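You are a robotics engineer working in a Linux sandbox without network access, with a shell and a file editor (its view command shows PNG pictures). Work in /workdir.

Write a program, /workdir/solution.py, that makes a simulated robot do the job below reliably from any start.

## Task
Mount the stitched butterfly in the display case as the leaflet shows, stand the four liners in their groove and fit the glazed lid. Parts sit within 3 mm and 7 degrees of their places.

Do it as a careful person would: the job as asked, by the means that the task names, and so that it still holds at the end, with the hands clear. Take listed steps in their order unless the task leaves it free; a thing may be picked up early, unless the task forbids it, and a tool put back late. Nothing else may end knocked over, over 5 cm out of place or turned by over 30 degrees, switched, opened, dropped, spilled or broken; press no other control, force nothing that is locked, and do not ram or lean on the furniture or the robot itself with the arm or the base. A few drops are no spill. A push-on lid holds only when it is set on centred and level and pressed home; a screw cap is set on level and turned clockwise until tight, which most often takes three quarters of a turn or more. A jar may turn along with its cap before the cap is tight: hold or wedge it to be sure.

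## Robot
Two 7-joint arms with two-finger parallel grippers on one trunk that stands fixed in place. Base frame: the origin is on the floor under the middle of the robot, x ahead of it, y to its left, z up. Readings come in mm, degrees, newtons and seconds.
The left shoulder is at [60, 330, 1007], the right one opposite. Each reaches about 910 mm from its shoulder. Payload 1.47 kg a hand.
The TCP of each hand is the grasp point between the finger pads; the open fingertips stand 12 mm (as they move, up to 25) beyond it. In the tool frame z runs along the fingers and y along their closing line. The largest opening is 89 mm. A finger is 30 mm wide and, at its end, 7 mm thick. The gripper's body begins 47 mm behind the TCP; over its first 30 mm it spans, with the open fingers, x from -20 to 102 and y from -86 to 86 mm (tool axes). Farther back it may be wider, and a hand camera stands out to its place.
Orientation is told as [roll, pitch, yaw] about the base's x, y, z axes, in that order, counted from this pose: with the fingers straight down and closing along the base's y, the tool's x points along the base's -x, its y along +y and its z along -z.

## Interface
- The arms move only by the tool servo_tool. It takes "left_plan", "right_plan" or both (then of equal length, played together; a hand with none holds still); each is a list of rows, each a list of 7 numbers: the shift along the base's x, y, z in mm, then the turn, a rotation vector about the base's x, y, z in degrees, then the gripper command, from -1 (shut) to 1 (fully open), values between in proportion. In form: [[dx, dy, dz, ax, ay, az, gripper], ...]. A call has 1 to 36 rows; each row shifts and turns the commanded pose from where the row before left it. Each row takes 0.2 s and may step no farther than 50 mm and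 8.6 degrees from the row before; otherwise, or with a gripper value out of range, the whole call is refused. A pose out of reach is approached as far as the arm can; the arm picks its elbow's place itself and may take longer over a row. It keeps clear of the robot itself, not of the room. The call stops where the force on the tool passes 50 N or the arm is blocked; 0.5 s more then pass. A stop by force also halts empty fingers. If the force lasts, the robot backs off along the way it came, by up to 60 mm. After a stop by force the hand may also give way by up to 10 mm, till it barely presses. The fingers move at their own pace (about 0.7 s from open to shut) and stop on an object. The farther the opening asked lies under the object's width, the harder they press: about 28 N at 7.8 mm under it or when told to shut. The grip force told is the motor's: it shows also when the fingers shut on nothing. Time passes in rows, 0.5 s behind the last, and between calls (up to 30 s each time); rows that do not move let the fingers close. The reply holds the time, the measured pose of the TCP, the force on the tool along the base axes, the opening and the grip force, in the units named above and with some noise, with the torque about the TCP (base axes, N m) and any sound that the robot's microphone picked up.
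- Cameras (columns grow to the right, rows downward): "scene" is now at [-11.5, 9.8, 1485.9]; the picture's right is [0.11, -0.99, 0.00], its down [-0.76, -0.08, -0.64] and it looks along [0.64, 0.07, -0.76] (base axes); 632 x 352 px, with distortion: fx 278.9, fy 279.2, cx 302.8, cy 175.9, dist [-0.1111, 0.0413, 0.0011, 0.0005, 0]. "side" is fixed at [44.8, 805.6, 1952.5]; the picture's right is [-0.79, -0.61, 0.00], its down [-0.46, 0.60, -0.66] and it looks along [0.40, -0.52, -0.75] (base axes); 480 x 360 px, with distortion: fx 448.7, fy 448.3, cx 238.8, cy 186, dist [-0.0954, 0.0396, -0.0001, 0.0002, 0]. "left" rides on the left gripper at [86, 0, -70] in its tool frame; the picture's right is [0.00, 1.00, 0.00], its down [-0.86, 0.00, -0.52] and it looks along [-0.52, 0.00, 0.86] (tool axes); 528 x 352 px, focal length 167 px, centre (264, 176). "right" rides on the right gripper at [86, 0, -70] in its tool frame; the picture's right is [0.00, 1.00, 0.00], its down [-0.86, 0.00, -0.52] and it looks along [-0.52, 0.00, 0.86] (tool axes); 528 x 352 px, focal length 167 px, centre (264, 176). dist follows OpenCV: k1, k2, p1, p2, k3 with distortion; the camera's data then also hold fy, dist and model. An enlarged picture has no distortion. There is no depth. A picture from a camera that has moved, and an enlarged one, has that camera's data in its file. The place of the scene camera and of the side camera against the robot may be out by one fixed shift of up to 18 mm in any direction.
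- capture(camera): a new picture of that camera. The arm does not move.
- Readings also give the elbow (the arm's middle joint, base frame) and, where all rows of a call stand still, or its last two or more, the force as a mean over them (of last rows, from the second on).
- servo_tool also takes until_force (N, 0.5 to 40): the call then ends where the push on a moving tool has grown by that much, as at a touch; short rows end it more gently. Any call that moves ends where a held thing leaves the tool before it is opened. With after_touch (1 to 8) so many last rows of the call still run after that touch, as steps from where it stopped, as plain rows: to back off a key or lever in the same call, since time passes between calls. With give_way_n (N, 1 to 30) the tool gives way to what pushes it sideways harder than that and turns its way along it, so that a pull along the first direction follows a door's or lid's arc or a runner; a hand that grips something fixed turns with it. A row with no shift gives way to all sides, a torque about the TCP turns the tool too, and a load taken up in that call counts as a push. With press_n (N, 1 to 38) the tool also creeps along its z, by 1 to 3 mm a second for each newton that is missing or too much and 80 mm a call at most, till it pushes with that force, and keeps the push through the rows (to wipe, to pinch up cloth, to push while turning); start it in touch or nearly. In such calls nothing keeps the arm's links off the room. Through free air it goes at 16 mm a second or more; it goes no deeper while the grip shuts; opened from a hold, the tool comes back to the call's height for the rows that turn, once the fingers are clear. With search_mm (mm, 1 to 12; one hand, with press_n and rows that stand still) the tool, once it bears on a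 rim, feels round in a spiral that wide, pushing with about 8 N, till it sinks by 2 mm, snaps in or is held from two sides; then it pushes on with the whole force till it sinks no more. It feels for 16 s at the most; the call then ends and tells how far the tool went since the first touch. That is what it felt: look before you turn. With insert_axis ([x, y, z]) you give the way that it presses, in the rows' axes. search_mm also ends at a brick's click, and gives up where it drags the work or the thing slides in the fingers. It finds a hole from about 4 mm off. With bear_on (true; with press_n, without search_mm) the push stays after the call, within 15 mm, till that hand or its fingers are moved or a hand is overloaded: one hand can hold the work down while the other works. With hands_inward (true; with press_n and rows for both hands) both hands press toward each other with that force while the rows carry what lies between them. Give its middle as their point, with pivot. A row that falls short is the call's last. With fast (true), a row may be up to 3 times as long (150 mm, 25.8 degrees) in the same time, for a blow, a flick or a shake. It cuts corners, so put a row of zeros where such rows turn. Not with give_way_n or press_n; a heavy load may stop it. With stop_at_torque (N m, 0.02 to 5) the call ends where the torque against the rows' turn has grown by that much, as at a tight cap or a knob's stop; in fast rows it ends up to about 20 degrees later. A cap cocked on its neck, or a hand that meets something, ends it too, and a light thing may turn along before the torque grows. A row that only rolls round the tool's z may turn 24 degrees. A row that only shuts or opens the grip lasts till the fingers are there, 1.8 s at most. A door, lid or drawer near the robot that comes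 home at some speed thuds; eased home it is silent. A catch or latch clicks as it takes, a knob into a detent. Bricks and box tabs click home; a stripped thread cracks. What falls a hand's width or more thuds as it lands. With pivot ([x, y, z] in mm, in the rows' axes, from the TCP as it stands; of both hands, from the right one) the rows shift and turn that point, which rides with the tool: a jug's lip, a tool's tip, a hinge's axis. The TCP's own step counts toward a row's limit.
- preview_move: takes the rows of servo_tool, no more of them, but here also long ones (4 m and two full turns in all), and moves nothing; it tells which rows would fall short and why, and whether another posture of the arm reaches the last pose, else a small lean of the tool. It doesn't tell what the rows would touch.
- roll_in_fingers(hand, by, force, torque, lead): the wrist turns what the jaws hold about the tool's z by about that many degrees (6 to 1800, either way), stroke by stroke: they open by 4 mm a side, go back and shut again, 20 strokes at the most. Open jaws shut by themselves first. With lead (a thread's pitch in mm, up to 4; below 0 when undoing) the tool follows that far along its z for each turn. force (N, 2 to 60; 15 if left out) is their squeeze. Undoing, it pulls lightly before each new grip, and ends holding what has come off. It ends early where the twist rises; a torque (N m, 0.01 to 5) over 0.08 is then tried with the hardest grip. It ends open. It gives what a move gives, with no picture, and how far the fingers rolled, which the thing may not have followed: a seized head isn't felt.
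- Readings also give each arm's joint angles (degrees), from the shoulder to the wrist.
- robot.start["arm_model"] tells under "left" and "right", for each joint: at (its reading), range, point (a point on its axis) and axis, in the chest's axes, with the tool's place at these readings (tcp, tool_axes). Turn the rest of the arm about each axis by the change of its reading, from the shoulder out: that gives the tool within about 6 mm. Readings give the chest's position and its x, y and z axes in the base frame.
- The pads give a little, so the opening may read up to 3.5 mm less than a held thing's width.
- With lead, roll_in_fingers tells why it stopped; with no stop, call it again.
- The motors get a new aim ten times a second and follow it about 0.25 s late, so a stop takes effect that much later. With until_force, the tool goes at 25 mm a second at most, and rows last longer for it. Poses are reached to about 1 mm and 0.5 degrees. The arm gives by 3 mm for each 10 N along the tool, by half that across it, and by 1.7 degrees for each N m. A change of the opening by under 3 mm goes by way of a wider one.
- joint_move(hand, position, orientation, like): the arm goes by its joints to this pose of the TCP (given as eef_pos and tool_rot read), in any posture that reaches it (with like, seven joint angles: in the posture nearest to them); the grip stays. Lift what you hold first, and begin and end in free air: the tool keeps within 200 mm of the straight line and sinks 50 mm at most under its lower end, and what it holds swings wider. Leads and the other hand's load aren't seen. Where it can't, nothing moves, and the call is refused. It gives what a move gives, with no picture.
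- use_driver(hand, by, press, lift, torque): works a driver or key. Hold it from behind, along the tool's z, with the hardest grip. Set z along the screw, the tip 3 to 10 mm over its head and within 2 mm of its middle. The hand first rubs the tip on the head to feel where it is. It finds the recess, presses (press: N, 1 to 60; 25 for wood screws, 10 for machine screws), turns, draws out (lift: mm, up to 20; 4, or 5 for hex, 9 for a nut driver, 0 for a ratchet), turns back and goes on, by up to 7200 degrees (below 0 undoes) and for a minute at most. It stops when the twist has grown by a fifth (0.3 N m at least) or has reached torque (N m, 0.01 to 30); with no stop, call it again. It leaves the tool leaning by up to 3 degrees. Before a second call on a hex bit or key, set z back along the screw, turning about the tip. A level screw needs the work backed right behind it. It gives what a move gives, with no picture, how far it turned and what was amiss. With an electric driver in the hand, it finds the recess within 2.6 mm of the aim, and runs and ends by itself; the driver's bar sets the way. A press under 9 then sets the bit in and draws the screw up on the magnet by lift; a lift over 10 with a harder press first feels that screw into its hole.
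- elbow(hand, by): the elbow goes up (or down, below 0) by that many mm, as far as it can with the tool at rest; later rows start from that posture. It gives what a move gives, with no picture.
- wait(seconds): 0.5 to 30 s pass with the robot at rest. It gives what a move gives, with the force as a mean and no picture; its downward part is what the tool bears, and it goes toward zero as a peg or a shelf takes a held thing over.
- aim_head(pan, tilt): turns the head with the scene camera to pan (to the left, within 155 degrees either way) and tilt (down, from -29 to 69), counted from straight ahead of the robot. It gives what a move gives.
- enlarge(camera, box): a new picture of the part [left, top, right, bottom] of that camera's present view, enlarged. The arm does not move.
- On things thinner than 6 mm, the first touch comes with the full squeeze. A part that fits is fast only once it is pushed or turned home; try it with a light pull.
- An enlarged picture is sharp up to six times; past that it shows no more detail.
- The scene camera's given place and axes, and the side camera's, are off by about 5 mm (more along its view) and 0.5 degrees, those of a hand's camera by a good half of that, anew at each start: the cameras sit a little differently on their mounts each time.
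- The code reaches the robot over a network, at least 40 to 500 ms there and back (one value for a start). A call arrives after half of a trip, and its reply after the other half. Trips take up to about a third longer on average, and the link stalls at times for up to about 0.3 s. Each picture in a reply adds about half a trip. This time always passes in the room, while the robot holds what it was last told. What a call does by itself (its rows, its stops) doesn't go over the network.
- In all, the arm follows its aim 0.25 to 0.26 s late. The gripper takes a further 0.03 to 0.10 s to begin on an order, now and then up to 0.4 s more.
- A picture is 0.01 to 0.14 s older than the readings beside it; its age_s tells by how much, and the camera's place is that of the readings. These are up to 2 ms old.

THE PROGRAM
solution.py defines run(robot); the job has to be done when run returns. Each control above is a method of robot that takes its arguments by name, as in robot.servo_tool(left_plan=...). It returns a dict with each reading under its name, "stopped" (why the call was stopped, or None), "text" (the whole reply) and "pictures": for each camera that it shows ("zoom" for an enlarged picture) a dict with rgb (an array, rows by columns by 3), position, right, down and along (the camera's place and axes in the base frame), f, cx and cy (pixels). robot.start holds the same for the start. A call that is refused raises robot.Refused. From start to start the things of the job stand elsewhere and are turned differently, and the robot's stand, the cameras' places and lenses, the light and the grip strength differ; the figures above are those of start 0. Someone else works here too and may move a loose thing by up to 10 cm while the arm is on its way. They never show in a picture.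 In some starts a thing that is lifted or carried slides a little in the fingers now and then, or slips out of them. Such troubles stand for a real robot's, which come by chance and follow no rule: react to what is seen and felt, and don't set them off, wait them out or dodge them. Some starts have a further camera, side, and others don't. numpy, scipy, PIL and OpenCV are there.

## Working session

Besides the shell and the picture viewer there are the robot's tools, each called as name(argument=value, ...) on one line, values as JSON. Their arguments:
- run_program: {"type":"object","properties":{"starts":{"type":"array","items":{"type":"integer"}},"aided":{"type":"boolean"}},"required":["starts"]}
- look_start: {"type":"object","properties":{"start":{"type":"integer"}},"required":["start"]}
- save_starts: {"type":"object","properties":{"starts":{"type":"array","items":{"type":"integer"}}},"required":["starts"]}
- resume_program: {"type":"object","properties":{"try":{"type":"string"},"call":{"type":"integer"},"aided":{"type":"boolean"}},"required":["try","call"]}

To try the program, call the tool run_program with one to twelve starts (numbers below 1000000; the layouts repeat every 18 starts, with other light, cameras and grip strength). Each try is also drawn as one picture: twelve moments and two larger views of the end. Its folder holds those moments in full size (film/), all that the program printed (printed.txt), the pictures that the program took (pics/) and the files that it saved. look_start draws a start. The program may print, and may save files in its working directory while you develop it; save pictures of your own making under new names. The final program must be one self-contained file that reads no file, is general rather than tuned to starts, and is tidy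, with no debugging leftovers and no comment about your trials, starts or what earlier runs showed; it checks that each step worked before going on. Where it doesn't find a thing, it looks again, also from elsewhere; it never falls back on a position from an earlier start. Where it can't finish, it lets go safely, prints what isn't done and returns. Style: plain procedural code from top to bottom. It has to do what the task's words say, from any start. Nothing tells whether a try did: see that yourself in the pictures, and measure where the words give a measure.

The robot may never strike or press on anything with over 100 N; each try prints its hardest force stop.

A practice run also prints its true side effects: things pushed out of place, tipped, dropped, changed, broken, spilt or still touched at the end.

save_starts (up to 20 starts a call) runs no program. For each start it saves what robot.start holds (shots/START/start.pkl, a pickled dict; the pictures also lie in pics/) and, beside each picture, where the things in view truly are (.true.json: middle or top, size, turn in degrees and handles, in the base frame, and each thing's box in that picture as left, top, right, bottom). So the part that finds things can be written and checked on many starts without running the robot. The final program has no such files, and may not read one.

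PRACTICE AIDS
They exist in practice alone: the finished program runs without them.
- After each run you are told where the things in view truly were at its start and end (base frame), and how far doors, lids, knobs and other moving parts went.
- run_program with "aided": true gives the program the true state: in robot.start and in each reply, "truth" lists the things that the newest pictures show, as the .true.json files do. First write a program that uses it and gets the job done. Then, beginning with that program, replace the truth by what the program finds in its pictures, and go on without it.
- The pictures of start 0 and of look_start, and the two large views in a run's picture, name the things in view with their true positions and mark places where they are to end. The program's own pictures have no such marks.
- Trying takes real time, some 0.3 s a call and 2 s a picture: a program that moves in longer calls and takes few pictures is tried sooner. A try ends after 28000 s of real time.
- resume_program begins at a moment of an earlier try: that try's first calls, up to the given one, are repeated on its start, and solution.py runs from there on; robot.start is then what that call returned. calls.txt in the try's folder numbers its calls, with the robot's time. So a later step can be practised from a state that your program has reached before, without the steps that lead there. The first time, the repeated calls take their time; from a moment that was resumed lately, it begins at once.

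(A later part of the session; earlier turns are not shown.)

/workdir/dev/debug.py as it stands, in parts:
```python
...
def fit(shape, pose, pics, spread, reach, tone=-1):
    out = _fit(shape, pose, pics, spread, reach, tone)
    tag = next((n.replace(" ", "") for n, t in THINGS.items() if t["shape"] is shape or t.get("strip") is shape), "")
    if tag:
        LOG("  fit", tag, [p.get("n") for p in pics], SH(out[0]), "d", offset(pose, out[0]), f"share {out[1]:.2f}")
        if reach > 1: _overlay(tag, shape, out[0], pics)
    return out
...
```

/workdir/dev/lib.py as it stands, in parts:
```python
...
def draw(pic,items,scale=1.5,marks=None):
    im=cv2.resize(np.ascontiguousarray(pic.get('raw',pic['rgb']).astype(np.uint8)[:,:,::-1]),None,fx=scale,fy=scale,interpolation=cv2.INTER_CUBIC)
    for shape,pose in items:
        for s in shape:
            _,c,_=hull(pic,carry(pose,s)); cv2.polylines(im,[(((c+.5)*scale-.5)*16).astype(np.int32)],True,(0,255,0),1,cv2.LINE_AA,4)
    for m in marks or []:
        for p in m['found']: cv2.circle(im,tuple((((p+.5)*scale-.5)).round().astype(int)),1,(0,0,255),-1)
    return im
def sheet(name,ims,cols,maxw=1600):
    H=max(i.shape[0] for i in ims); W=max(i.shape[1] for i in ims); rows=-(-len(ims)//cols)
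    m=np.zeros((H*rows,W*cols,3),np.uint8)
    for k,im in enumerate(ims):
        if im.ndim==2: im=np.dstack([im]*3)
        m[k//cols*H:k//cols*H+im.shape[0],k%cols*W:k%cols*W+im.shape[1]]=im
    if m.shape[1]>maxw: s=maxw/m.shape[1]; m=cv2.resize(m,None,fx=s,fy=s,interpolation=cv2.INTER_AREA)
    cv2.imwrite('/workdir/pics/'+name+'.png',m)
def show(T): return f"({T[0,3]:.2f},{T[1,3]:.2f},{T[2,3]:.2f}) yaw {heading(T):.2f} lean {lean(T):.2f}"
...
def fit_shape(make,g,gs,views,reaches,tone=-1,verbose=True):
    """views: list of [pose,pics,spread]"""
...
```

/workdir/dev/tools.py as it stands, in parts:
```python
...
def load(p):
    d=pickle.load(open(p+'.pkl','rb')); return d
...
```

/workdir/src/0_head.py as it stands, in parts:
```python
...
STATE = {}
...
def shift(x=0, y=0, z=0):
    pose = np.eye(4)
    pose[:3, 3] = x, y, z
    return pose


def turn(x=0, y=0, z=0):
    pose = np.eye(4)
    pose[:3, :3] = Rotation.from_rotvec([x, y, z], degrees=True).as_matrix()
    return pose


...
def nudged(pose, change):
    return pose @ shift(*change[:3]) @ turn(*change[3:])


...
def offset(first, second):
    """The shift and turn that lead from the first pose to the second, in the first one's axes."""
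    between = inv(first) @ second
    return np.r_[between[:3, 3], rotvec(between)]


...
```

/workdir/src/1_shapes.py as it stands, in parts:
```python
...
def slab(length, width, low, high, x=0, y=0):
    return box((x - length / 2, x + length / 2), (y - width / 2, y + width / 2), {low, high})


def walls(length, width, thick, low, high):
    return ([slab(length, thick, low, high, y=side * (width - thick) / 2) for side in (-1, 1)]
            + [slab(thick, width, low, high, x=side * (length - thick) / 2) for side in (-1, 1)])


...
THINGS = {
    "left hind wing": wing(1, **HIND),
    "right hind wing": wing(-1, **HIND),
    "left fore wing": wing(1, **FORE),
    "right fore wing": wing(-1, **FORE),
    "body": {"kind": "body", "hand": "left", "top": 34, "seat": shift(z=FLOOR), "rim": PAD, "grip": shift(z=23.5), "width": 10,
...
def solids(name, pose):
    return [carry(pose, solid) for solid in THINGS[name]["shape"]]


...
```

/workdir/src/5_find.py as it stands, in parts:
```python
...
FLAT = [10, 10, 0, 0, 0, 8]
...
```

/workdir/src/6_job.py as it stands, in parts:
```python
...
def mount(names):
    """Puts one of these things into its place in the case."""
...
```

View /workdir/runs/009_start8/film.png

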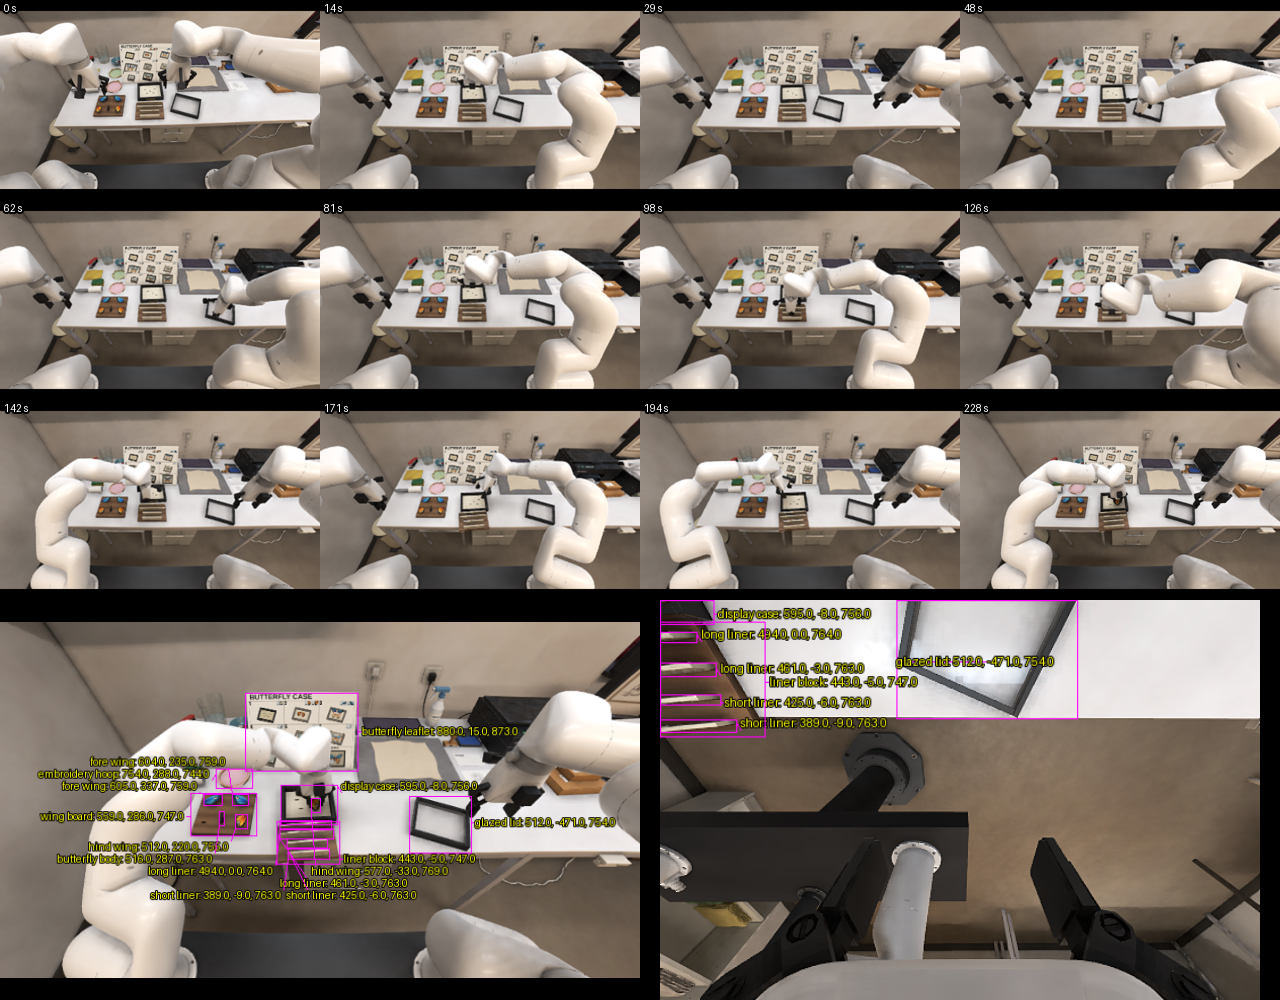

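```bash
cd /workdir; cat dev/lib.py dev/mont.py; cd runs/009_start8; python3 ../../dev/mont.py /workdir/pics/m.png 2 ov012_003_block.jpg ov049_017_block.jpg ov051_018_block.jpg ov017_004_lid.jpg ov021_007_lid.jpg ov023_008_lid.jpg ov034_009_lid.jpg ov069_025_case.jpg; cut -c1-260 log.txt | tail -n +150
```

```text
import glob, pickle, os, sys
for _f in sorted(glob.glob('/workdir/src/[0-9]_*.py')): exec(compile(open(_f).read(),_f,'exec'))
np.set_printoptions(precision=2,suppress=True,linewidth=160)
STATE['mount']={k:np.zeros(6) for k in('left','right','scene')}
def lp(path,cam='left'):
    d=pickle.load(open('/workdir/runs/'+path+'.pkl','rb')); p=read_picture(d,cam); p['r']=d.get('r'); p['raw']=d['rgb']; return p
def draw(pic,items,scale=1.5,marks=None):
    im=cv2.resize(np.ascontiguousarray(pic.get('raw',pic['rgb']).astype(np.uint8)[:,:,::-1]),None,fx=scale,fy=scale,interpolation=cv2.INTER_CUBIC)
    for shape,pose in items:
        for s in shape:
            _,c,_=hull(pic,carry(pose,s)); cv2.polylines(im,[(((c+.5)*scale-.5)*16).astype(np.int32)],True,(0,255,0),1,cv2.LINE_AA,4)
    for m in marks or []:
        for p in m['found']: cv2.circle(im,tuple((((p+.5)*scale-.5)).round().astype(int)),1,(0,0,255),-1)
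    return im
def sheet(name,ims,cols,maxw=1600):
    H=max(i.shape[0] for i in ims); W=max(i.shape[1] for i in ims); rows=-(-len(ims)//cols)
    m=np.zeros((H*rows,W*cols,3),np.uint8)
    for k,im in enumerate(ims):
        if im.ndim==2: im=np.dstack([im]*3)
        m[k//cols*H:k//cols*H+im.shape[0],k%cols*W:k%cols*W+im.shape[1]]=im
    if m.shape[1]>maxw: s=maxw/m.shape[1]; m=cv2.resize(m,None,fx=s,fy=s,interpolation=cv2.INTER_AREA)
    cv2.imwrite('/workdir/pics/'+name+'.png',m)
def show(T): return f"({T[0,3]:.2f},{T[1,3]:.2f},{T[2,3]:.2f}) yaw {heading(T):.2f} lean {lean(T):.2f}"
def u8(v): return np.nan_to_num(v).clip(0,255).astype(np.uint8)[:,:,::-1].copy()
def handpose(r,h):
    T=shift(*r[h+'_eef_pos']); T[:3,:3]=Rotation.from_euler('xyz',r[h+'_tool_rot'],degrees=True).as_matrix(); return T@turn(z=90)
def gridded(pic,T,half,step,every=5,crop=None):
    v=u8(plan_view(pic,T,plan_grid(half,step))); n=round(half/step); o=v.copy()
    for t in range(-int(half//every)*every,int(half)+1,every):
        k=int(round(n+t/step)); c=(0,0,255) if t==0 else (0,200,0); cv2.line(o,(k,0),(k,2*n),c,1); cv2.line(o,(0,k),(2*n,k),c,1)
    return cv2.addWeighted(v,.6,o,.4,0)
def fit_shape(make,g,gs,views,reaches,tone=-1,verbose=True):
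    """views: list of [pose,pics,spread]"""
    g=np.array(g,float); n=len(g)
    for reach in reaches:
        S=make(g); V=np.vstack(S); D=np.stack([(np.vstack(make(g+e*1e-3))-V)/1e-3 for e in np.eye(n)],-1)
        starts=np.cumsum([0]+[len(s) for s in S])
        def dP(P):
            out=[]
            for q in P:
                best=None
                for s0,s in zip(starts,S):
                    a=s[:,None];b=s[None];d=b-a;t=((q-a)*d).sum(-1)/((d*d).sum(-1)+1e-9);e=norm(a+d*t[...,None]-q,axis=-1)+(t<0)+(t>1)
                    i,j=np.unravel_index(e.argmin(),e.shape)
                    if best is None or e[i,j]<best[0]: best=(e[i,j],D[s0+i]*(1-t[i,j])+D[s0+j]*t[i,j])
                out.append(best[1])
            return np.array(out).reshape(-1,3,n)
        M=[[(m,dP(m['points']),p) for p in ps for m in [edge_marks(S,T,p,reach,tone)]] for T,ps,_ in views]
        def mis(v): return np.concatenate([edge_misfit({**m,'points':m['points']+j@v[:n]},nudged(views[k][0],v[n+6*k:n+6*k+6]),p) for k in range(len(views)) for m,j,p in M[k]])
        v=solve(mis,np.r_[gs,np.concatenate([w[2] for w in views])],reach/6); g=g+v[:n]
        for k,w in enumerate(views): w[0]=nudged(w[0],v[n+6*k:n+6*k+6])
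        if verbose: print(reach,g,np.median(abs(mis(v))).round(3))
    return g
def fingers(hand,w):
    tip=np.interp(w,[0,22,44,62,89],[24.6,25,23.8,20.8,12])
    return [carry(hand,s) for side in(-1,1) for s in(box((side*w/2,side*(w/2+6.5)),(-16,16),(-tip,40-tip)),box((side*w/2,side*(w/2+13)),(-9,9),(7-tip,45-tip)),
        np.vstack([box((side*w/2,side*(w/2+16)),(-10,10),(40-tip,)),box((side*(w/2+5),side*(w/3+58)),(-10,10),(70-tip,))]))]
def block_own(p,h):
    p['blockers']=fingers(handpose(p['r'],h),p['r'][h+'_width']); return p
import json
def lh(path,cam='left'):
    d=json.load(open(path[:-4]+'.json')); d['rgb']=cv2.imread(path)[:,:,::-1].copy(); p=read_picture(d,cam); p['raw']=d['rgb']; return p
def zooms(run): return sorted(glob.glob(f'/workdir/runs/{run}/pics/*zoom*.png'))
import cv2, numpy as np, sys, glob
# usage: mont.py out cols files...
out=sys.argv[1]; cols=int(sys.argv[2]); fs=sys.argv[3:]
ims=[]
for f in fs:
    im=cv2.imread(f if f.endswith('.png') else f+'.png')
    if im is None: print('missing',f); continue
    ims.append((f.split('/')[-1].replace('.png',''),im))
W=max(i.shape[1] for _,i in ims); H=max(i.shape[0] for _,i in ims)
rows=(len(ims)+cols-1)//cols
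m=np.zeros((H*rows,W*cols,3),np.uint8)
for k,(n,im) in enumerate(ims):
    y,x=(k//cols)*H,(k%cols)*W
    m[y:y+im.shape[0],x:x+im.shape[1]]=im
    cv2.putText(m,n,(x+3,y+14),0,0.45,(0,255,0),1)
if m.shape[1]>1600: s=1600/m.shape[1]; m=cv2.resize(m,None,fx=s,fy=s,interpolation=cv2.INTER_AREA)
cv2.imwrite('/workdir/pics/'+out+'.png',m)
missing ov012_003_block.jpg
missing ov049_017_block.jpg
missing ov051_018_block.jpg
missing ov017_004_lid.jpg
missing ov021_007_lid.jpg
missing ov023_008_lid.jpg
missing ov034_009_lid.jpg
missing ov069_025_case.jpg
[90]    . r 2 [ 0.  0. 78.] g89  (609.9,-54.2,923.5|19.8,24.9) F [0.3, 0.5, -0.4] M [-0.02, -0.02, 0.01] w 88.6 0.1
[91]    . joint_move  [-21.5, -31.4, 1.2, 137.0, 0.6, 74.3, -20.9]
[92]    . l 12 [ 181.4 -447.2  -79.5] g89  (538.5,-5.4,943.9|-90.2,9.9) F [0.0, -0.9, 0.0] M [0.02, -0.01, 0.03] w 88.9 0.0
[94]    . l 11 [  37.   -33.8 -124.4] g89  (577.8,-42.0,815.2|-30.1,0.3) F [0.2, -0.1, -0.4] M [0.01, 0.01, 0.05] w 88.9 0.1
[96]    . l 17 [-96.5  34.8  -2.6] g89  (483.2,-6.3,812.4|-90.1,50.0) F [-0.5, -1.0, 0.1] M [-0.01, -0.02, 0.0] w 88.9 0.1
[98]    . l 13 [80.9 18.4  6.8] g89  (563.5,9.8,818.7|-119.9,0.2) F [-0.5, -0.4, 0.4] M [0.03, -0.02, 0.01] w 88.9 0.0
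[100]    . l 16 [48.9 27.9 24.8] g89  (612.3,40.1,844.1|160.2,24.9) F [-0.9, 0.0, -0.5] M [0.0, 0.02, -0.03] w 88.9 0.1
[102]    . l 2 [ 0.   0.  75.7] g89  (612.1,38.6,920.0|160.1,24.9) F [-0.3, 0.3, -0.1] M [0.0, 0.03, -0.01] w 88.9 0.1
[103]    . joint_move  [-21.7, -31.2, 1.2, 137.0, 0.7, 74.3, -21.0]
[104]    fit case [104] (582.6,-4.4,739.8|-85.7,0.0) d [  0.53 -11.43   0.     0.     0.     1.11] share 0.46
[104]    fit case [81] (594.4,-7.6,739.5|-87.2,0.0) d [-0.    0.   -0.01 -0.    0.    0.  ] share 0.89
[104]    fit case [83] (594.4,-7.6,739.5|-87.2,0.0) d [-0.    0.01  0.01 -0.    0.    0.  ] share 0.95
[104]    fit case [85] (594.4,-7.6,739.5|-87.2,0.0) d [ 0.02  0.01  0.   -0.    0.   -0.  ] share 0.97
[104]    fit case [87] (594.4,-7.6,739.5|-87.2,0.0) d [ 0.   -0.    0.01 -0.   -0.   -0.  ] share 0.99
[104]    fit case [89] (594.4,-7.6,739.5|-87.2,0.0) d [ 0.01 -0.    0.   -0.   -0.    0.  ] share 0.92
[104]    fit case [93] (594.4,-7.6,739.5|-87.2,0.0) d [-0.  0. -0. -0.  0.  0.] share 0.90
[104]    fit case [95] (594.4,-7.6,739.5|-87.2,0.0) d [-0.01  0.01 -0.   -0.   -0.   -0.  ] share 0.94
[104]    fit case [97] (594.4,-7.6,739.5|-87.2,0.0) d [-0.   -0.01 -0.    0.01  0.   -0.  ] share 0.95
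[104]    fit case [99] (594.4,-7.6,739.5|-87.2,0.0) d [-0.01 -0.    0.   -0.   -0.   -0.  ] share 0.98
[104]    fit case [101] (594.4,-7.6,739.5|-87.2,0.0) d [ 0.   -0.01 -0.   -0.    0.    0.  ] share 0.91
[104]    fit case [104] (594.4,-7.6,739.5|-87.2,0.0) d [ 0.  0. -0.  0.  0.  0.] share 0.89
[104] < calibrate True 
[104] {'left': array([-0.11, -0.09, -0.05,  0.06, -0.09,  0.54]), 'right': array([ 0.06, -1.57,  0.23, -0.03,  0.16,  0.42]), 'scene': array([ 2.99, -9.98, -5.9 , -0.05,  0.02,  0.33])} (594.4,-7.6,739.5|-87.2,0.0)
[104] > mount [left hind wing,right hind wing]
[104]  > find_part [left hind wing,right hind wing]
[105]     . l 7 [ 173.2 -198.1  -59.4] g89  (536.1,241.8,962.9|-89.9,24.9) F [-0.8, 0.7, -0.1] M [0.0, -0.01, -0.01] w 88.9 0.1
[106]   > identify_wing [left hind wing,right hind wing] (516.0,356.1,739.5|-180.0,0.0)
[107]      . l 7 [ -70.6  111.5 -144.8] g89  (463.6,354.4,813.4|-87.0,30.3) F [-1.1, -0.5, 0.0] M [0.0, 0.0, 0.0] w 88.9 0.0
[109]      . l 6 [53.9  1.9 24.8] g89  (515.9,355.0,839.3|-86.6,9.7) F [0.2, 0.0, -0.4] M [-0.03, -0.01, 0.05] w 88.9 0.1
[110]    > surface [pic,pic] (516.0,356.1,761.5|-180.0,0.0) [[ 22.     0.     0.  ]
 [ 20.33   8.42   0.  ]
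 [ 15.56  15
[110]    < surface (516.0,356.1,765.1|180.0,0.2) 
[110]    > read_wing pic (516.0,356.1,765.1|180.0,0.2) [left hind wing,right hind wing]
[110]    < read_wing [right hind wing,(513.1,352.2,746.1|-90.2,0.2)] 
[110]   < identify_wing [right hind wing,(513.1,352.2,746.1|-90.2,0.2)] 
[110]  < find_part [right hind wing,(513.1,352.2,746.1|-90.2,0.2)] 
[110]  > take_hold right hind wing left (0.9,5.2,35.8|8.5,0.0) 35
[111]     . l 5 [  2.4  -3.6 -41.9] g48  (516.9,350.8,798.5|-81.6,0.4) F [0.9, -0.5, -0.3] M [-0.02, 0.02, 0.02] w 48.0 0.1
[112]   > follow_wing right hind wing (513.1,352.2,746.1|-90.2,0.2) pic
[112]   < follow_wing (513.3,352.6,746.0|-90.2,0.0) 
[113]     . l 3 [ 0.2  0.2 -5.1] g48  (517.1,350.7,793.3|-81.6,0.2) F [1.0, -0.3, 0.1] M [0.0, 0.0, 0.03] w 48.3 0.0
[114]     . l 3 [ 1.4  0.9 -0.9] g48  (519.4,352.4,792.3|-81.6,0.2) F [0.7, -0.1, -0.7] M [-0.05, -0.01, 0.02] w 48.3 0.0
[115]     . l 3 [-0.9 -0.8  0.1] g48  (519.0,351.6,791.1|-81.6,0.2) F [-0.1, -0.9, 0.2] M [0.0, 0.01, -0.02] w 48.1 0.1
[116]     . l 3 [-0.5  0.   1.3] g48  (518.8,352.2,792.9|-81.6,0.5) F [0.3, 0.5, 0.2] M [0.01, 0.0, -0.01] w 48.5 0.0
[117]     . l 4 [ -0.3  -0.6 -11.1] g48 {'until_force': 5} (518.6,351.9,781.4|-82.1,0.2) F [-0.2, -0.8, -0.3] M [-0.05, 0.01, 0.05] w 48.5 0.0
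[118]     . l 3 [0. 0. 0.] g27  (518.6,351.9,781.4|-82.1,0.2) F [-0.5, 0.0, 0.4] M [0.01, -0.02, 0.0] w 35.5 23.0
[118]  < take_hold True 
[119]    . l 5 [ 0.  0. 14.] g27  (520.9,351.5,796.1|-82.1,0.2) F [0.1, 0.6, -0.5] M [0.0, -0.01, -0.02] w 35.5 22.5
[119]  > insert right hind wing left (-1.3,-5.2,-35.4|-8.1,0.2)
[120]     . l 18 [  61.2 -385.2   -1.2] g27  (580.5,-34.7,795.0|-79.1,0.4) F [0.7, 0.6, 0.3] M [-0.02, -0.03, 0.01] w 34.7 22.0
[120]   > watch right hind wing left (-1.3,-5.2,-35.4|-8.1,0.2)
[121]      T fore wing[604, 235, 759]y-90t0 hind wing[577, -33, 768]y-88t2 butterfly body[516, 287, 763]y-90t0
[122]      T hind wing[577, -33, 769]y-88t2
[122]    > follow_wing right hind wing (573.7,-33.8,759.7|-87.1,0.3) pic
[122]    < follow_wing (577.5,-32.5,759.0|-88.3,1.6) 
[122]      fit case [121, 122] (594.6,-7.6,739.5|-87.1,0.0) d [0.05 0.2  0.   0.   0.   0.02] share 0.77
[122] Traceback (most recent call last):
  File "solution.py", line 1012, in run
    else: _run(robot)
          ~~~~^^^^^^^
  File "solution.py", line 916, in run
    job()
    ~~~^^
  File "solution.py", line 927, in job
    mount(names)
    ~~~~~^^^^^^^
  File "solution.py", line 992, in g
    try: r = f(*a, **k)
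             ~^^^^^^^^^
  File "solution.py", line 861, in mount
    went = insert(name, hand, held)
  File "solution.py", line 992, in g
    try: r = f(*a, **k)
             ~^^^^^^^^^
  File "solution.py", line 800, in insert
    before, held = held, watch(name, hand, held)
                         ~~~~~^^^^^^^^^^^^^^^^^^
  File "solution.py", line 992, in g
    try: r = f(*a, **k)
             ~^^^^^^^^^
  File "solution.py", line 786, in watch
    case = follow("case", case, without(pics, [name]), FLAT, 2.5)
  File "solution.py", line 559, in follow
    pose, share = fit(thing.get("strip", thing["shape"]), pose, pics, spread, reach, 1 if "strip" in thing else -1)
                  ~~~^^^^^^^^^^^^^^^^^^^^^^^^^^^^^^^^^^^^^^^^^^^^^^^^^^^^^^^^^^^^^^^^^^^^^^^^^^^^^^^^^^^^^^^^^^^^^^
  File "solution.py", line 985, in fit
    if reach > 1: _overlay(tag, shape, out[0], pics)
                  ~~~~~~~~^^^^^^^^^^^^^^^^^^^^^^^^^^
  File "solution.py", line 978, in _overlay
    cv2.imwrite(f"ov{_D['n']:03d}_{_D['k']:03d}_{tag}.jpg", np.hstack(ims), [cv2.IMWRITE_JPEG_QUALITY, 88])
                                                            ~~~~~~~~~^^^^^
    return _nx.concatenate(arrs, 1, dtype=dtype, casting=casting)
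           ~~~~~~~~~~~~~~~^^^^^^^^^^^^^^^^^^^^^^^^^^^^^^^^^^^^^^^
ValueError: all the input array dimensions except for the concatenation axis must match exactly, but along dimension 0, the array at index 0 has size 352 and the array at index 1 has size 351
[ WARN:0@0.049] global loadsave.cpp:275 findDecoder imread_('ov012_003_block.jpg.png'): can't open/read file: check file path/integrity
[ WARN:0@0.049] global loadsave.cpp:275 findDecoder imread_('ov049_017_block.jpg.png'): can't open/read file: check file path/integrity
[ WARN:0@0.049] global loadsave.cpp:275 findDecoder imread_('ov051_018_block.jpg.png'): can't open/read file: check file path/integrity
[ WARN:0@0.049] global loadsave.cpp:275 findDecoder imread_('ov017_004_lid.jpg.png'): can't open/read file: check file path/integrity
[ WARN:0@0.049] global loadsave.cpp:275 findDecoder imread_('ov021_007_lid.jpg.png'): can't open/read file: check file path/integrity
[ WARN:0@0.049] global loadsave.cpp:275 findDecoder imread_('ov023_008_lid.jpg.png'): can't open/read file: check file path/integrity
[ WARN:0@0.049] global loadsave.cpp:275 findDecoder imread_('ov034_009_lid.jpg.png'): can't open/read file: check file path/integrity
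[ WARN:0@0.049] global loadsave.cpp:275 findDecoder imread_('ov069_025_case.jpg.png'): can't open/read file: check file path/integrity
Traceback (most recent call last):
  File "/workdir/runs/009_start8/../../dev/mont.py", line 9, in <module>
    W=max(i.shape[1] for _,i in ims); H=max(i.shape[0] for _,i in ims)
ValueError: max() iterable argument is empty
```

View /workdir/pics/m.png

```text
The path /workdir/pics/m.png does not exist. Please provide a valid path.
```

```bash
cd /workdir; sed -i "s/im=cv2.imread(f if f.endswith('.png') else f+'.png')/im=cv2.imread(f if f[-4:] in ('.png','.jpg') else f+'.png')/" dev/mont.py; cd runs/009_start8; python3 ../../dev/mont.py m 3 ov012_003_block.jpg ov049_017_block.jpg ov051_018_block.jpg ov017_004_lid.jpg ov021_007_lid.jpg ov023_008_lid.jpg ov034_009_lid.jpg ov069_025_case.jpg ov104_026_case.jpg; cat calls.txt | head -30; nproc; free -g
```

```text
1 1.2 s aim_head
2 1.4 s capture
3 5.1 s joint_move
4 8.5 s joint_move
5 8.7 s enlarge
6 13.4 s servo_tool
7 13.6 s enlarge
8 15.4 s servo_tool
9 18.0 s joint_move
10 18.2 s enlarge
11 23.8 s servo_tool
12 24.0 s enlarge
13 25.6 s servo_tool
14 28.9 s joint_move
15 29.1 s enlarge
16 32.0 s servo_tool
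17 32.2 s enlarge
18 34.8 s servo_tool
19 35.0 s enlarge
20 36.9 s servo_tool
21 37.2 s enlarge
22 41.3 s servo_tool
23 41.5 s enlarge
24 43.1 s servo_tool
25 44.5 s servo_tool
26 45.8 s servo_tool
27 47.5 s servo_tool
28 49.0 s servo_tool
29 56.9 s servo_tool
30 59.5 s servo_tool
2
               total        used        free      shared  buff/cache   available
Mem:               3           0           3           0           0           3
Swap:              0           0           0
```

View /workdir/pics/m.png

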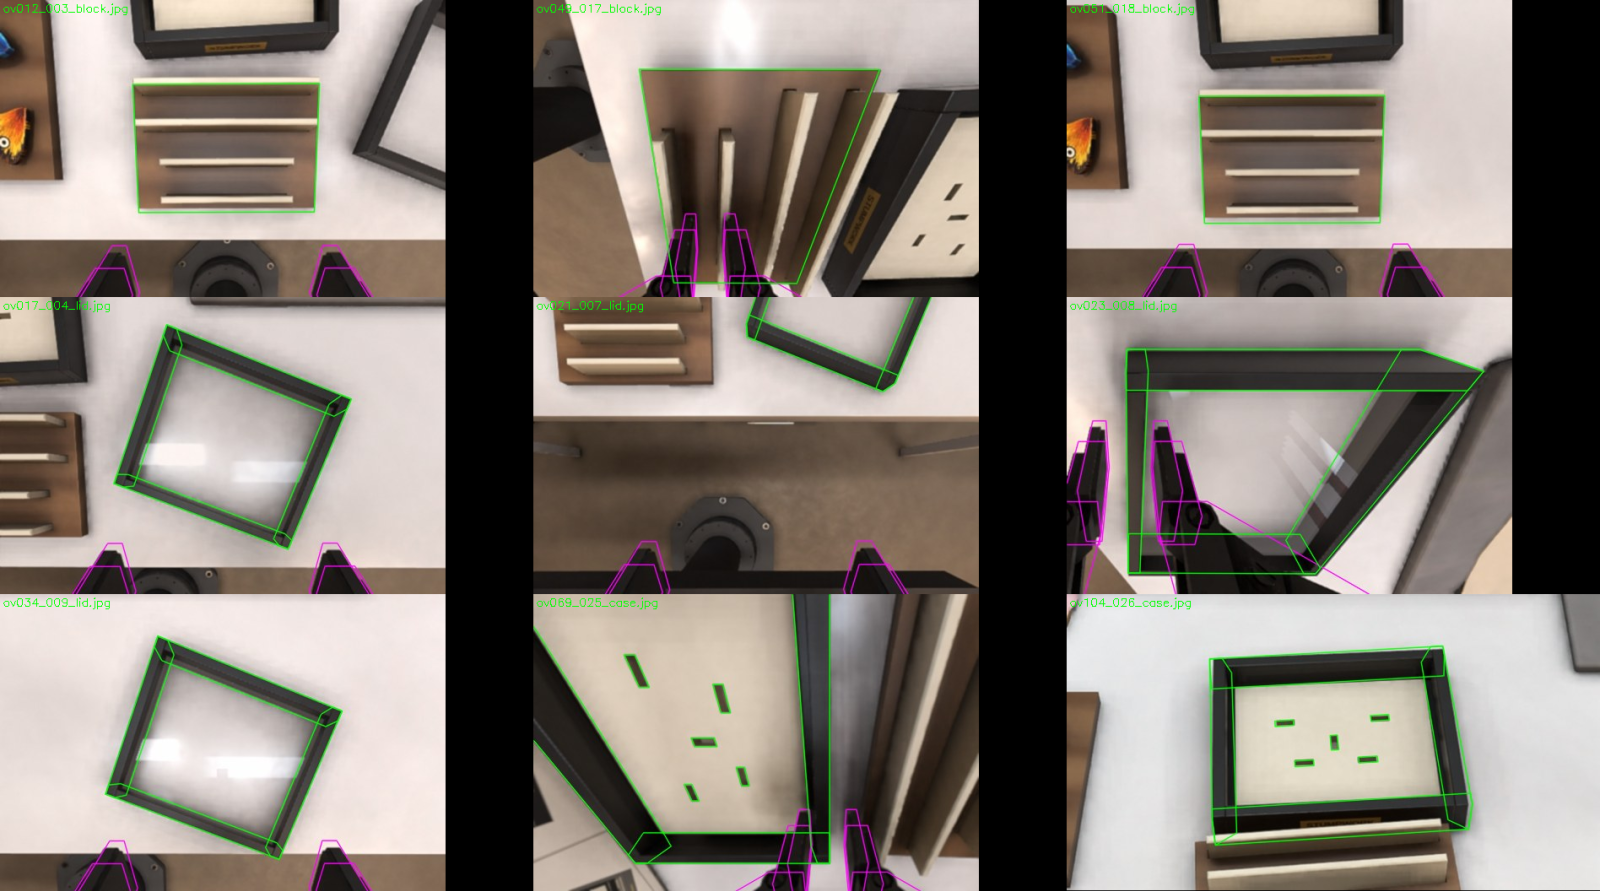

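```bash
cd /workdir/runs/009_start8; ls pics | wc -l; ls pics | head -30; ls -la --time-style=full-iso look*.pkl | awk '{print $7,$9}' | head -50; cat printed.txt | head; python3 - <<'E'
import json
d=json.load(open('/workdir/shots/8/pics/000_scene.true.json')) if __import__('os').path.exists('/workdir/shots/8/pics/000_scene.true.json') else None
print(d if d is None else [ (t.get('name'),t.get('middle',t.get('centre')),t.get('size')) for t in (d if isinstance(d,list) else d['things'])])
E
ls /workdir/shots /workdir/shots/8/pics
```

```text
94
000_left.json
000_left.png
000_right.json
000_right.png
000_scene.json
000_scene.png
000_side.json
000_side.png
002_scene.json
002_scene.png
006_zoom.json
006_zoom.png
008_zoom.json
008_zoom.png
012_zoom.json
012_zoom.png
015_zoom.json
015_zoom.png
019_zoom.json
019_zoom.png
021_zoom.json
021_zoom.png
024_zoom.json
024_zoom.png
026_zoom.json
026_zoom.png
029_zoom.json
029_zoom.png
043_zoom.json
043_zoom.png
19:17:40.837232475 look005.pkl
19:17:53.694377470 look007.pkl
19:18:03.989983370 look010.pkl
19:18:16.740372754 look012.pkl
19:18:28.039085112 look015.pkl
19:18:35.254415969 look017.pkl
19:18:41.791880234 look019.pkl
19:18:46.224575267 look021.pkl
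19:18:54.420081837 look023.pkl
19:19:35.871055348 look034.pkl
19:19:42.639256834 look037.pkl
19:19:47.117886328 look039.pkl
19:19:52.883055934 look041.pkl
19:19:57.860608429 look043.pkl
19:20:02.584212653 look045.pkl
19:20:07.301394183 look047.pkl
19:20:14.121438114 look049.pkl
19:20:22.645210636 look051.pkl
19:20:31.250704155 look053.pkl
19:20:37.575298739 look055.pkl
19:20:45.169393349 look057.pkl
19:20:51.572733369 look059.pkl
19:21:00.665748492 look061.pkl
19:21:12.756660361 look066.pkl
19:21:26.581455557 look069.pkl
19:22:22.123061078 look081.pkl
19:22:28.291700059 look083.pkl
19:22:36.718566018 look085.pkl
19:22:42.708286812 look087.pkl
19:22:52.255778409 look089.pkl
19:23:02.705729329 look093.pkl
19:23:09.367715320 look095.pkl
19:23:17.803998507 look097.pkl
19:23:23.377684831 look099.pkl
19:23:30.419063431 look101.pkl
19:23:39.285341447 look104.pkl
19:23:48.745178940 look106.pkl
19:23:57.582573510 look108.pkl
19:24:02.563064539 look110.pkl
19:24:11.382100082 look112.pkl
19:24:47.978599043 look121.pkl
19:24:50.021428400 look122.pkl
File "solution.py", line 978, in _overlay
    cv2.imwrite(f"ov{_D['n']:03d}_{_D['k']:03d}_{tag}.jpg", np.hstack(ims), [cv2.IMWRITE_JPEG_QUALITY, 88])
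                                                            ~~~~~~~~~^^^^^
    return _nx.concatenate(arrs, 1, dtype=dtype, casting=casting)
           ~~~~~~~~~~~~~~~^^^^^^^^^^^^^^^^^^^^^^^^^^^^^^^^^^^^^^^
ValueError: all the input array dimensions except for the concatenation axis must match exactly, but along dimension 0, the array at index 0 has size 352 and the array at index 1 has size 351

calls 122 real 448 sim 227.7 mounted 0
[('display case', [680.0, -1.0, 756.0], [190.0, 160.0, 32.0]), ('hind wing', [512.0, 220.0, 755.0], [38.0, 57.0, 19.0]), ('fore wing', [605.0, 235.0, 759.0], [60.0, 48.0, 26.0]), ('hind wing', [513.0, 352.0, 755.0], [38.0, 57.0, 19.0]), ('fore wing', [605.0, 337.0, 759.0], [60.0, 48.0, 26.0]), ('butterfly body', [516.0, 286.0, 763.0], [10.0, 54.0, 34.0]), ('long liner', [558.0, 4.0, 763.0], [169.0, 6.0, 37.0]), ('long liner', [522.0, 4.0, 763.0], [169.0, 6.0, 37.0]), ('short liner', [486.0, 4.0, 763.0], [126.0, 6.0, 37.0]), ('short liner', [450.0, 4.0, 763.0], [126.0, 6.0, 37.0]), ('glazed lid', [539.0, -251.0, 754.0], [190.0, 160.0, 28.0]), ('liner block', [504.0, 4.0, 747.0], [190.0, 132.0, 14.0]), ('wing board', [559.0, 286.0, 747.0], [200.0, 180.0, 14.0])]
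/workdir/shots:
0
1
10
11
12
13
14
15
16
17
2
3
4
5
6
7
8
9

/workdir/shots/8/pics:
000_left.json
000_left.png
000_left.true.json
000_right.json
000_right.png
000_right.true.json
000_scene.json
000_scene.png
000_scene.true.json
000_side.json
000_side.png
000_side.true.json
```

```bash
cd /workdir/dev; cat >> lib.py <<'E'
def looks(run):
    """call number -> picture, as the program had it"""
    out={}
    for f,z in zip(sorted(glob.glob(f'/workdir/runs/{run}*/look*.pkl'),key=lambda s:int(s.split('look')[-1][:-4])),sorted(glob.glob(f'/workdir/runs/{run}*/pics/*zoom*.png'),key=lambda s:int(s.split('/')[-1].split('_')[0]))):
        d=pickle.load(open(f,'rb')); raw=cv2.imread(z)[:,:,::-1].copy(); rgb=cv2.GaussianBlur(raw.astype(np.float32),(0,0),0.6)
        out[d['n']]={**d,'raw':raw,'rgb':rgb,'gray':rgb.mean(2)}
    return out
def state(run,n): return pickle.load(open(glob.glob(f'/workdir/runs/{run}*/state{n:03d}.pkl')[0],'rb'))
def recal(L,mount):
    for p in L.values(): p['pose']=nudged(p['given'],mount[p['camera']])
E
cat > t20.py <<'E'
from lib import *
L=looks('009'); st=state('009',104); recal(L,st['mount']); STATE.update(st)
lid=shift(539,-251,739.5)@turn(z=-110.8)
T,s=fit(THINGS['lid']['shape'],lid,[L[17],L[21],L[23]],FLAT,6); print(show(T),s)
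ims=[]
for n in (17,23):
    ims.append(draw(L[n],[],1.5)); ims.append(draw(L[n],[(THINGS['lid']['shape'],T)],1.5))
sheet('m',ims,2)
E
python3 t20.py; ls -la --time-style=full-iso ../runs/008*/printed.txt
```

```text
(537.77,-251.94,739.50) yaw -110.96 lean 0.00 0.5459272097053726
-rw-r--r-- 1 agent agent 1418 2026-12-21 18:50:57.166996114 +0000 ../runs/008_start0/printed.txt
-rw-r--r-- 1 agent agent 1396 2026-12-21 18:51:44.234997736 +0000 ../runs/008_start20/printed.txt
-rw-r--r-- 1 agent agent 1404 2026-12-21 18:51:41.406997639 +0000 ../runs/008_start22/printed.txt
-rw-r--r-- 1 agent agent 1417 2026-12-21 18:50:49.266995842 +0000 ../runs/008_start24/printed.txt
-rw-r--r-- 1 agent agent 1407 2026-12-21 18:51:00.722996236 +0000 ../runs/008_start31/printed.txt
-rw-r--r-- 1 agent agent 1400 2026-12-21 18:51:47.658997854 +0000 ../runs/008_start33/printed.txt
-rw-r--r-- 1 agent agent 1400 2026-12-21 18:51:35.494997435 +0000 ../runs/008_start46/printed.txt
-rw-r--r-- 1 agent agent 1419 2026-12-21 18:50:49.706995857 +0000 ../runs/008_start59/printed.txt
```

View /workdir/pics/m.png

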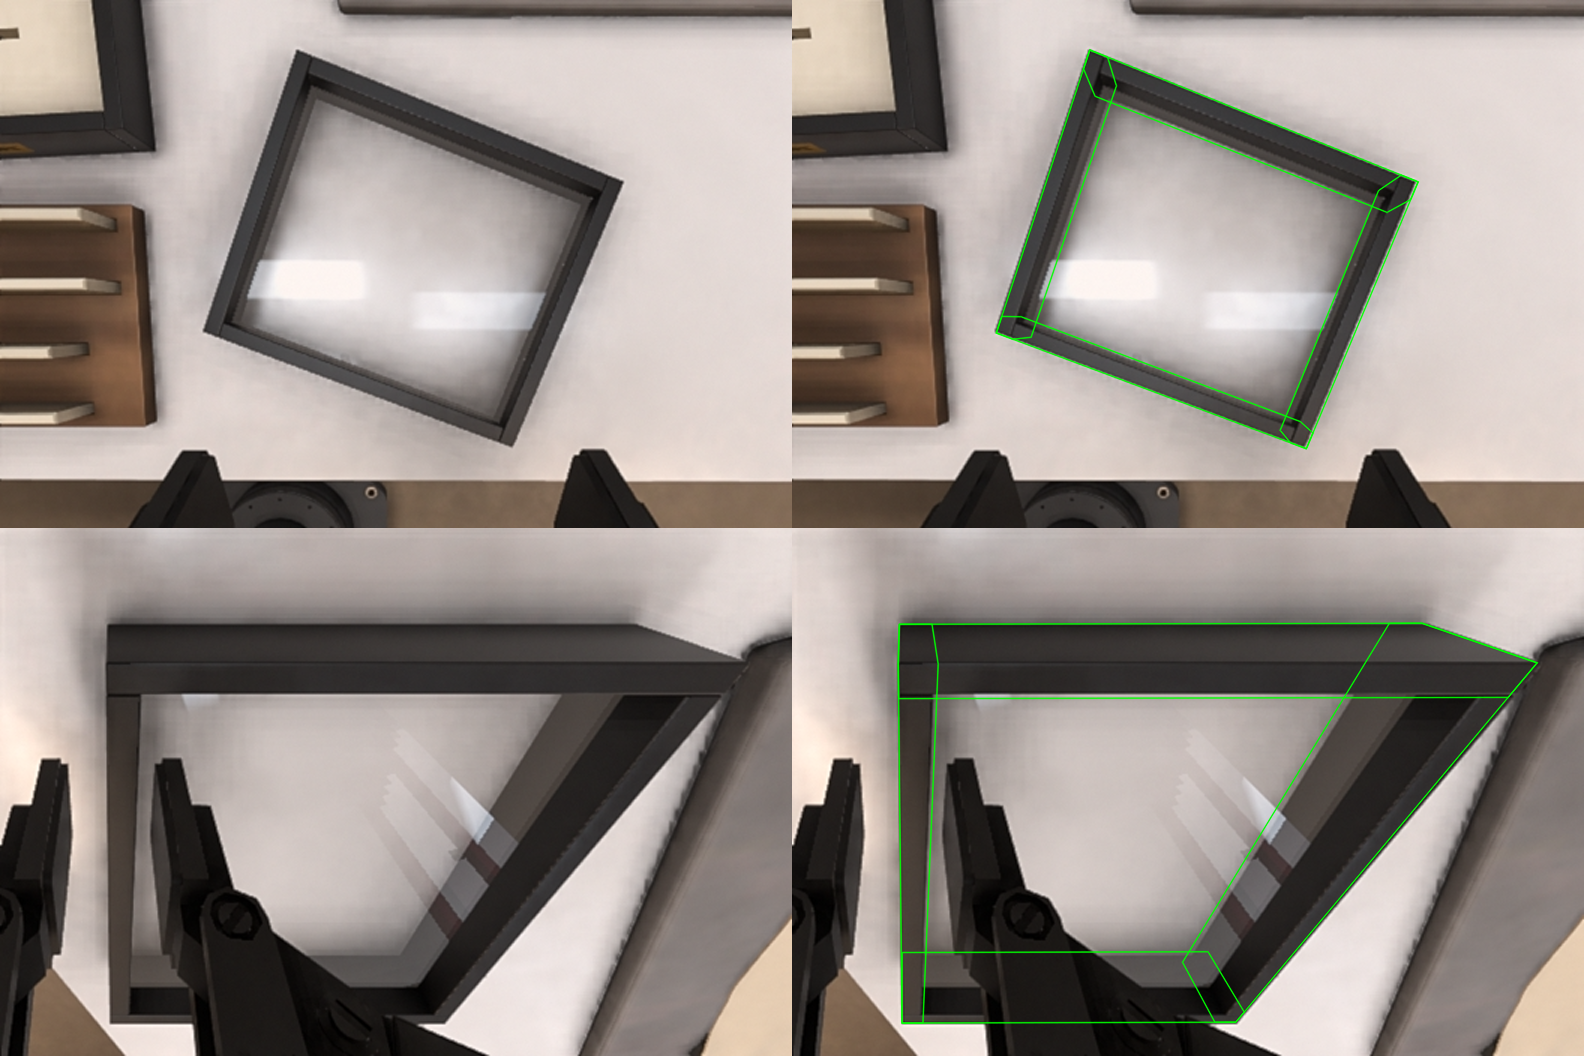

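```bash
cd /workdir/dev; for d in ../runs/008*; do echo $d $(ls -la --time-style=full-iso -tr $d $d/pics | grep -v '^d' | awk 'NF>7{print $7}' | sort | sed -n '1p;$p' | cut -c1-8); done
cat > t20.py <<'E'
from lib import *
L=looks('009'); st=state('009',104); recal(L,st['mount']); STATE.update(st)
lid=shift(537.8,-251.9,739.5)@turn(z=-110.96)
mk=lambda g:[np.vstack(p) for p in zip(walls(g[0],g[1],g[3],g[2],g[2]),walls(g[0],g[1],g[4],0,0))]
views=[[lid,[L[17],L[21],L[23]],[3,3,1,0,0,2]],[shift(510,-469.3,739.5)@turn(z=-110.9),[L[34],L[39]],[3,3,1,0,0,2]]]
g=fit_shape(mk,[190,160,28,9,9],[1,1,1,2,2],views,(2.5,1.5,1,1))
print([show(v[0]) for v in views])
print(fit(mk(g),views[0][0],views[0][1],FLAT,1)[1])
ims=[draw(L[n],[(mk(g),views[0][0])],1.5) for n in (17,23)]
mk=lambda g:[slab(g[0],g[1],0,g[2])]
blk=shift(504,4,739.5)@turn(z=-89.9)
lin={n:blk@shift(0,t['row'],5) for n,t in THINGS.items() if 'row' in t}
ps=[L[n] for n in (12,49,51,53,57,66)]
for p in ps: p['blockers']=p['blockers']+[s for n,T in lin.items() for s in solids(n,T)]
views=[[blk,ps,[3,3,1,0,0,2]]]
g=fit_shape(mk,[190,132,14],[3,3,1],views,(4,2.5,1.5,1,1)); print(show(views[0][0]))
for n,T in lin.items():
    T2,s=fit(THINGS[n]['strip'],T,[{**L[k],'blockers':L[k]['blockers'][:6]} for k in (12,49,51)],[3,3,3,0,2,2],2.5,1); print(n,offset(views[0][0],T2),s)
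ims+=[draw(L[n],[(mk(g),views[0][0])]+[(THINGS[k]['shape'],T) for k,T in lin.items()],1.5) for n in (12,49)]
sheet('m',ims,2)
E
python3 t20.py
```

```text
../runs/008_start0 00:00:00 18:50:59
../runs/008_start20 00:00:00 18:51:45
../runs/008_start22 00:00:00 18:51:43
../runs/008_start24 00:00:00 18:50:51
../runs/008_start31 00:00:00 18:51:03
../runs/008_start33 00:00:00 18:51:49
../runs/008_start46 00:00:00 18:51:36
../runs/008_start59 00:00:00 18:50:51
2.5 [189.98 159.86  27.2    8.83   8.96] 0.856
1.5 [189.95 159.86  27.14   8.88   8.96] 0.122
1 [189.88 159.83  27.12   8.91   8.95] 0.104
1 [189.87 159.83  27.12   8.91   8.95] 0.102
['(537.74,-251.25,741.13) yaw -111.06 lean 0.00', '(511.44,-470.43,740.30) yaw -111.24 lean 0.00']
0.9015544041450777
4 [189.9  131.89  14.12] 0.461
2.5 [189.93 131.85  14.1 ] 0.11
1.5 [189.94 131.81  14.09] 0.108
1 [189.96 131.8   14.07] 0.106
1 [189.96 131.8   14.07] 0.107
(503.71,4.54,739.57) yaw -90.18 lean 0.00
far liner [ 0.25 54.18  5.13 -0.    0.01  0.02] 0.9565217391304348
near liner [ 0.07 18.34  4.22  0.   -0.25 -0.02] 0.9935483870967742
left liner [  0.49 -18.04   5.69   0.    -0.71   0.16] 0.9318181818181818
right liner [  0.33 -53.74   5.96   0.    -0.56   0.2 ] 0.9586776859504132
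```

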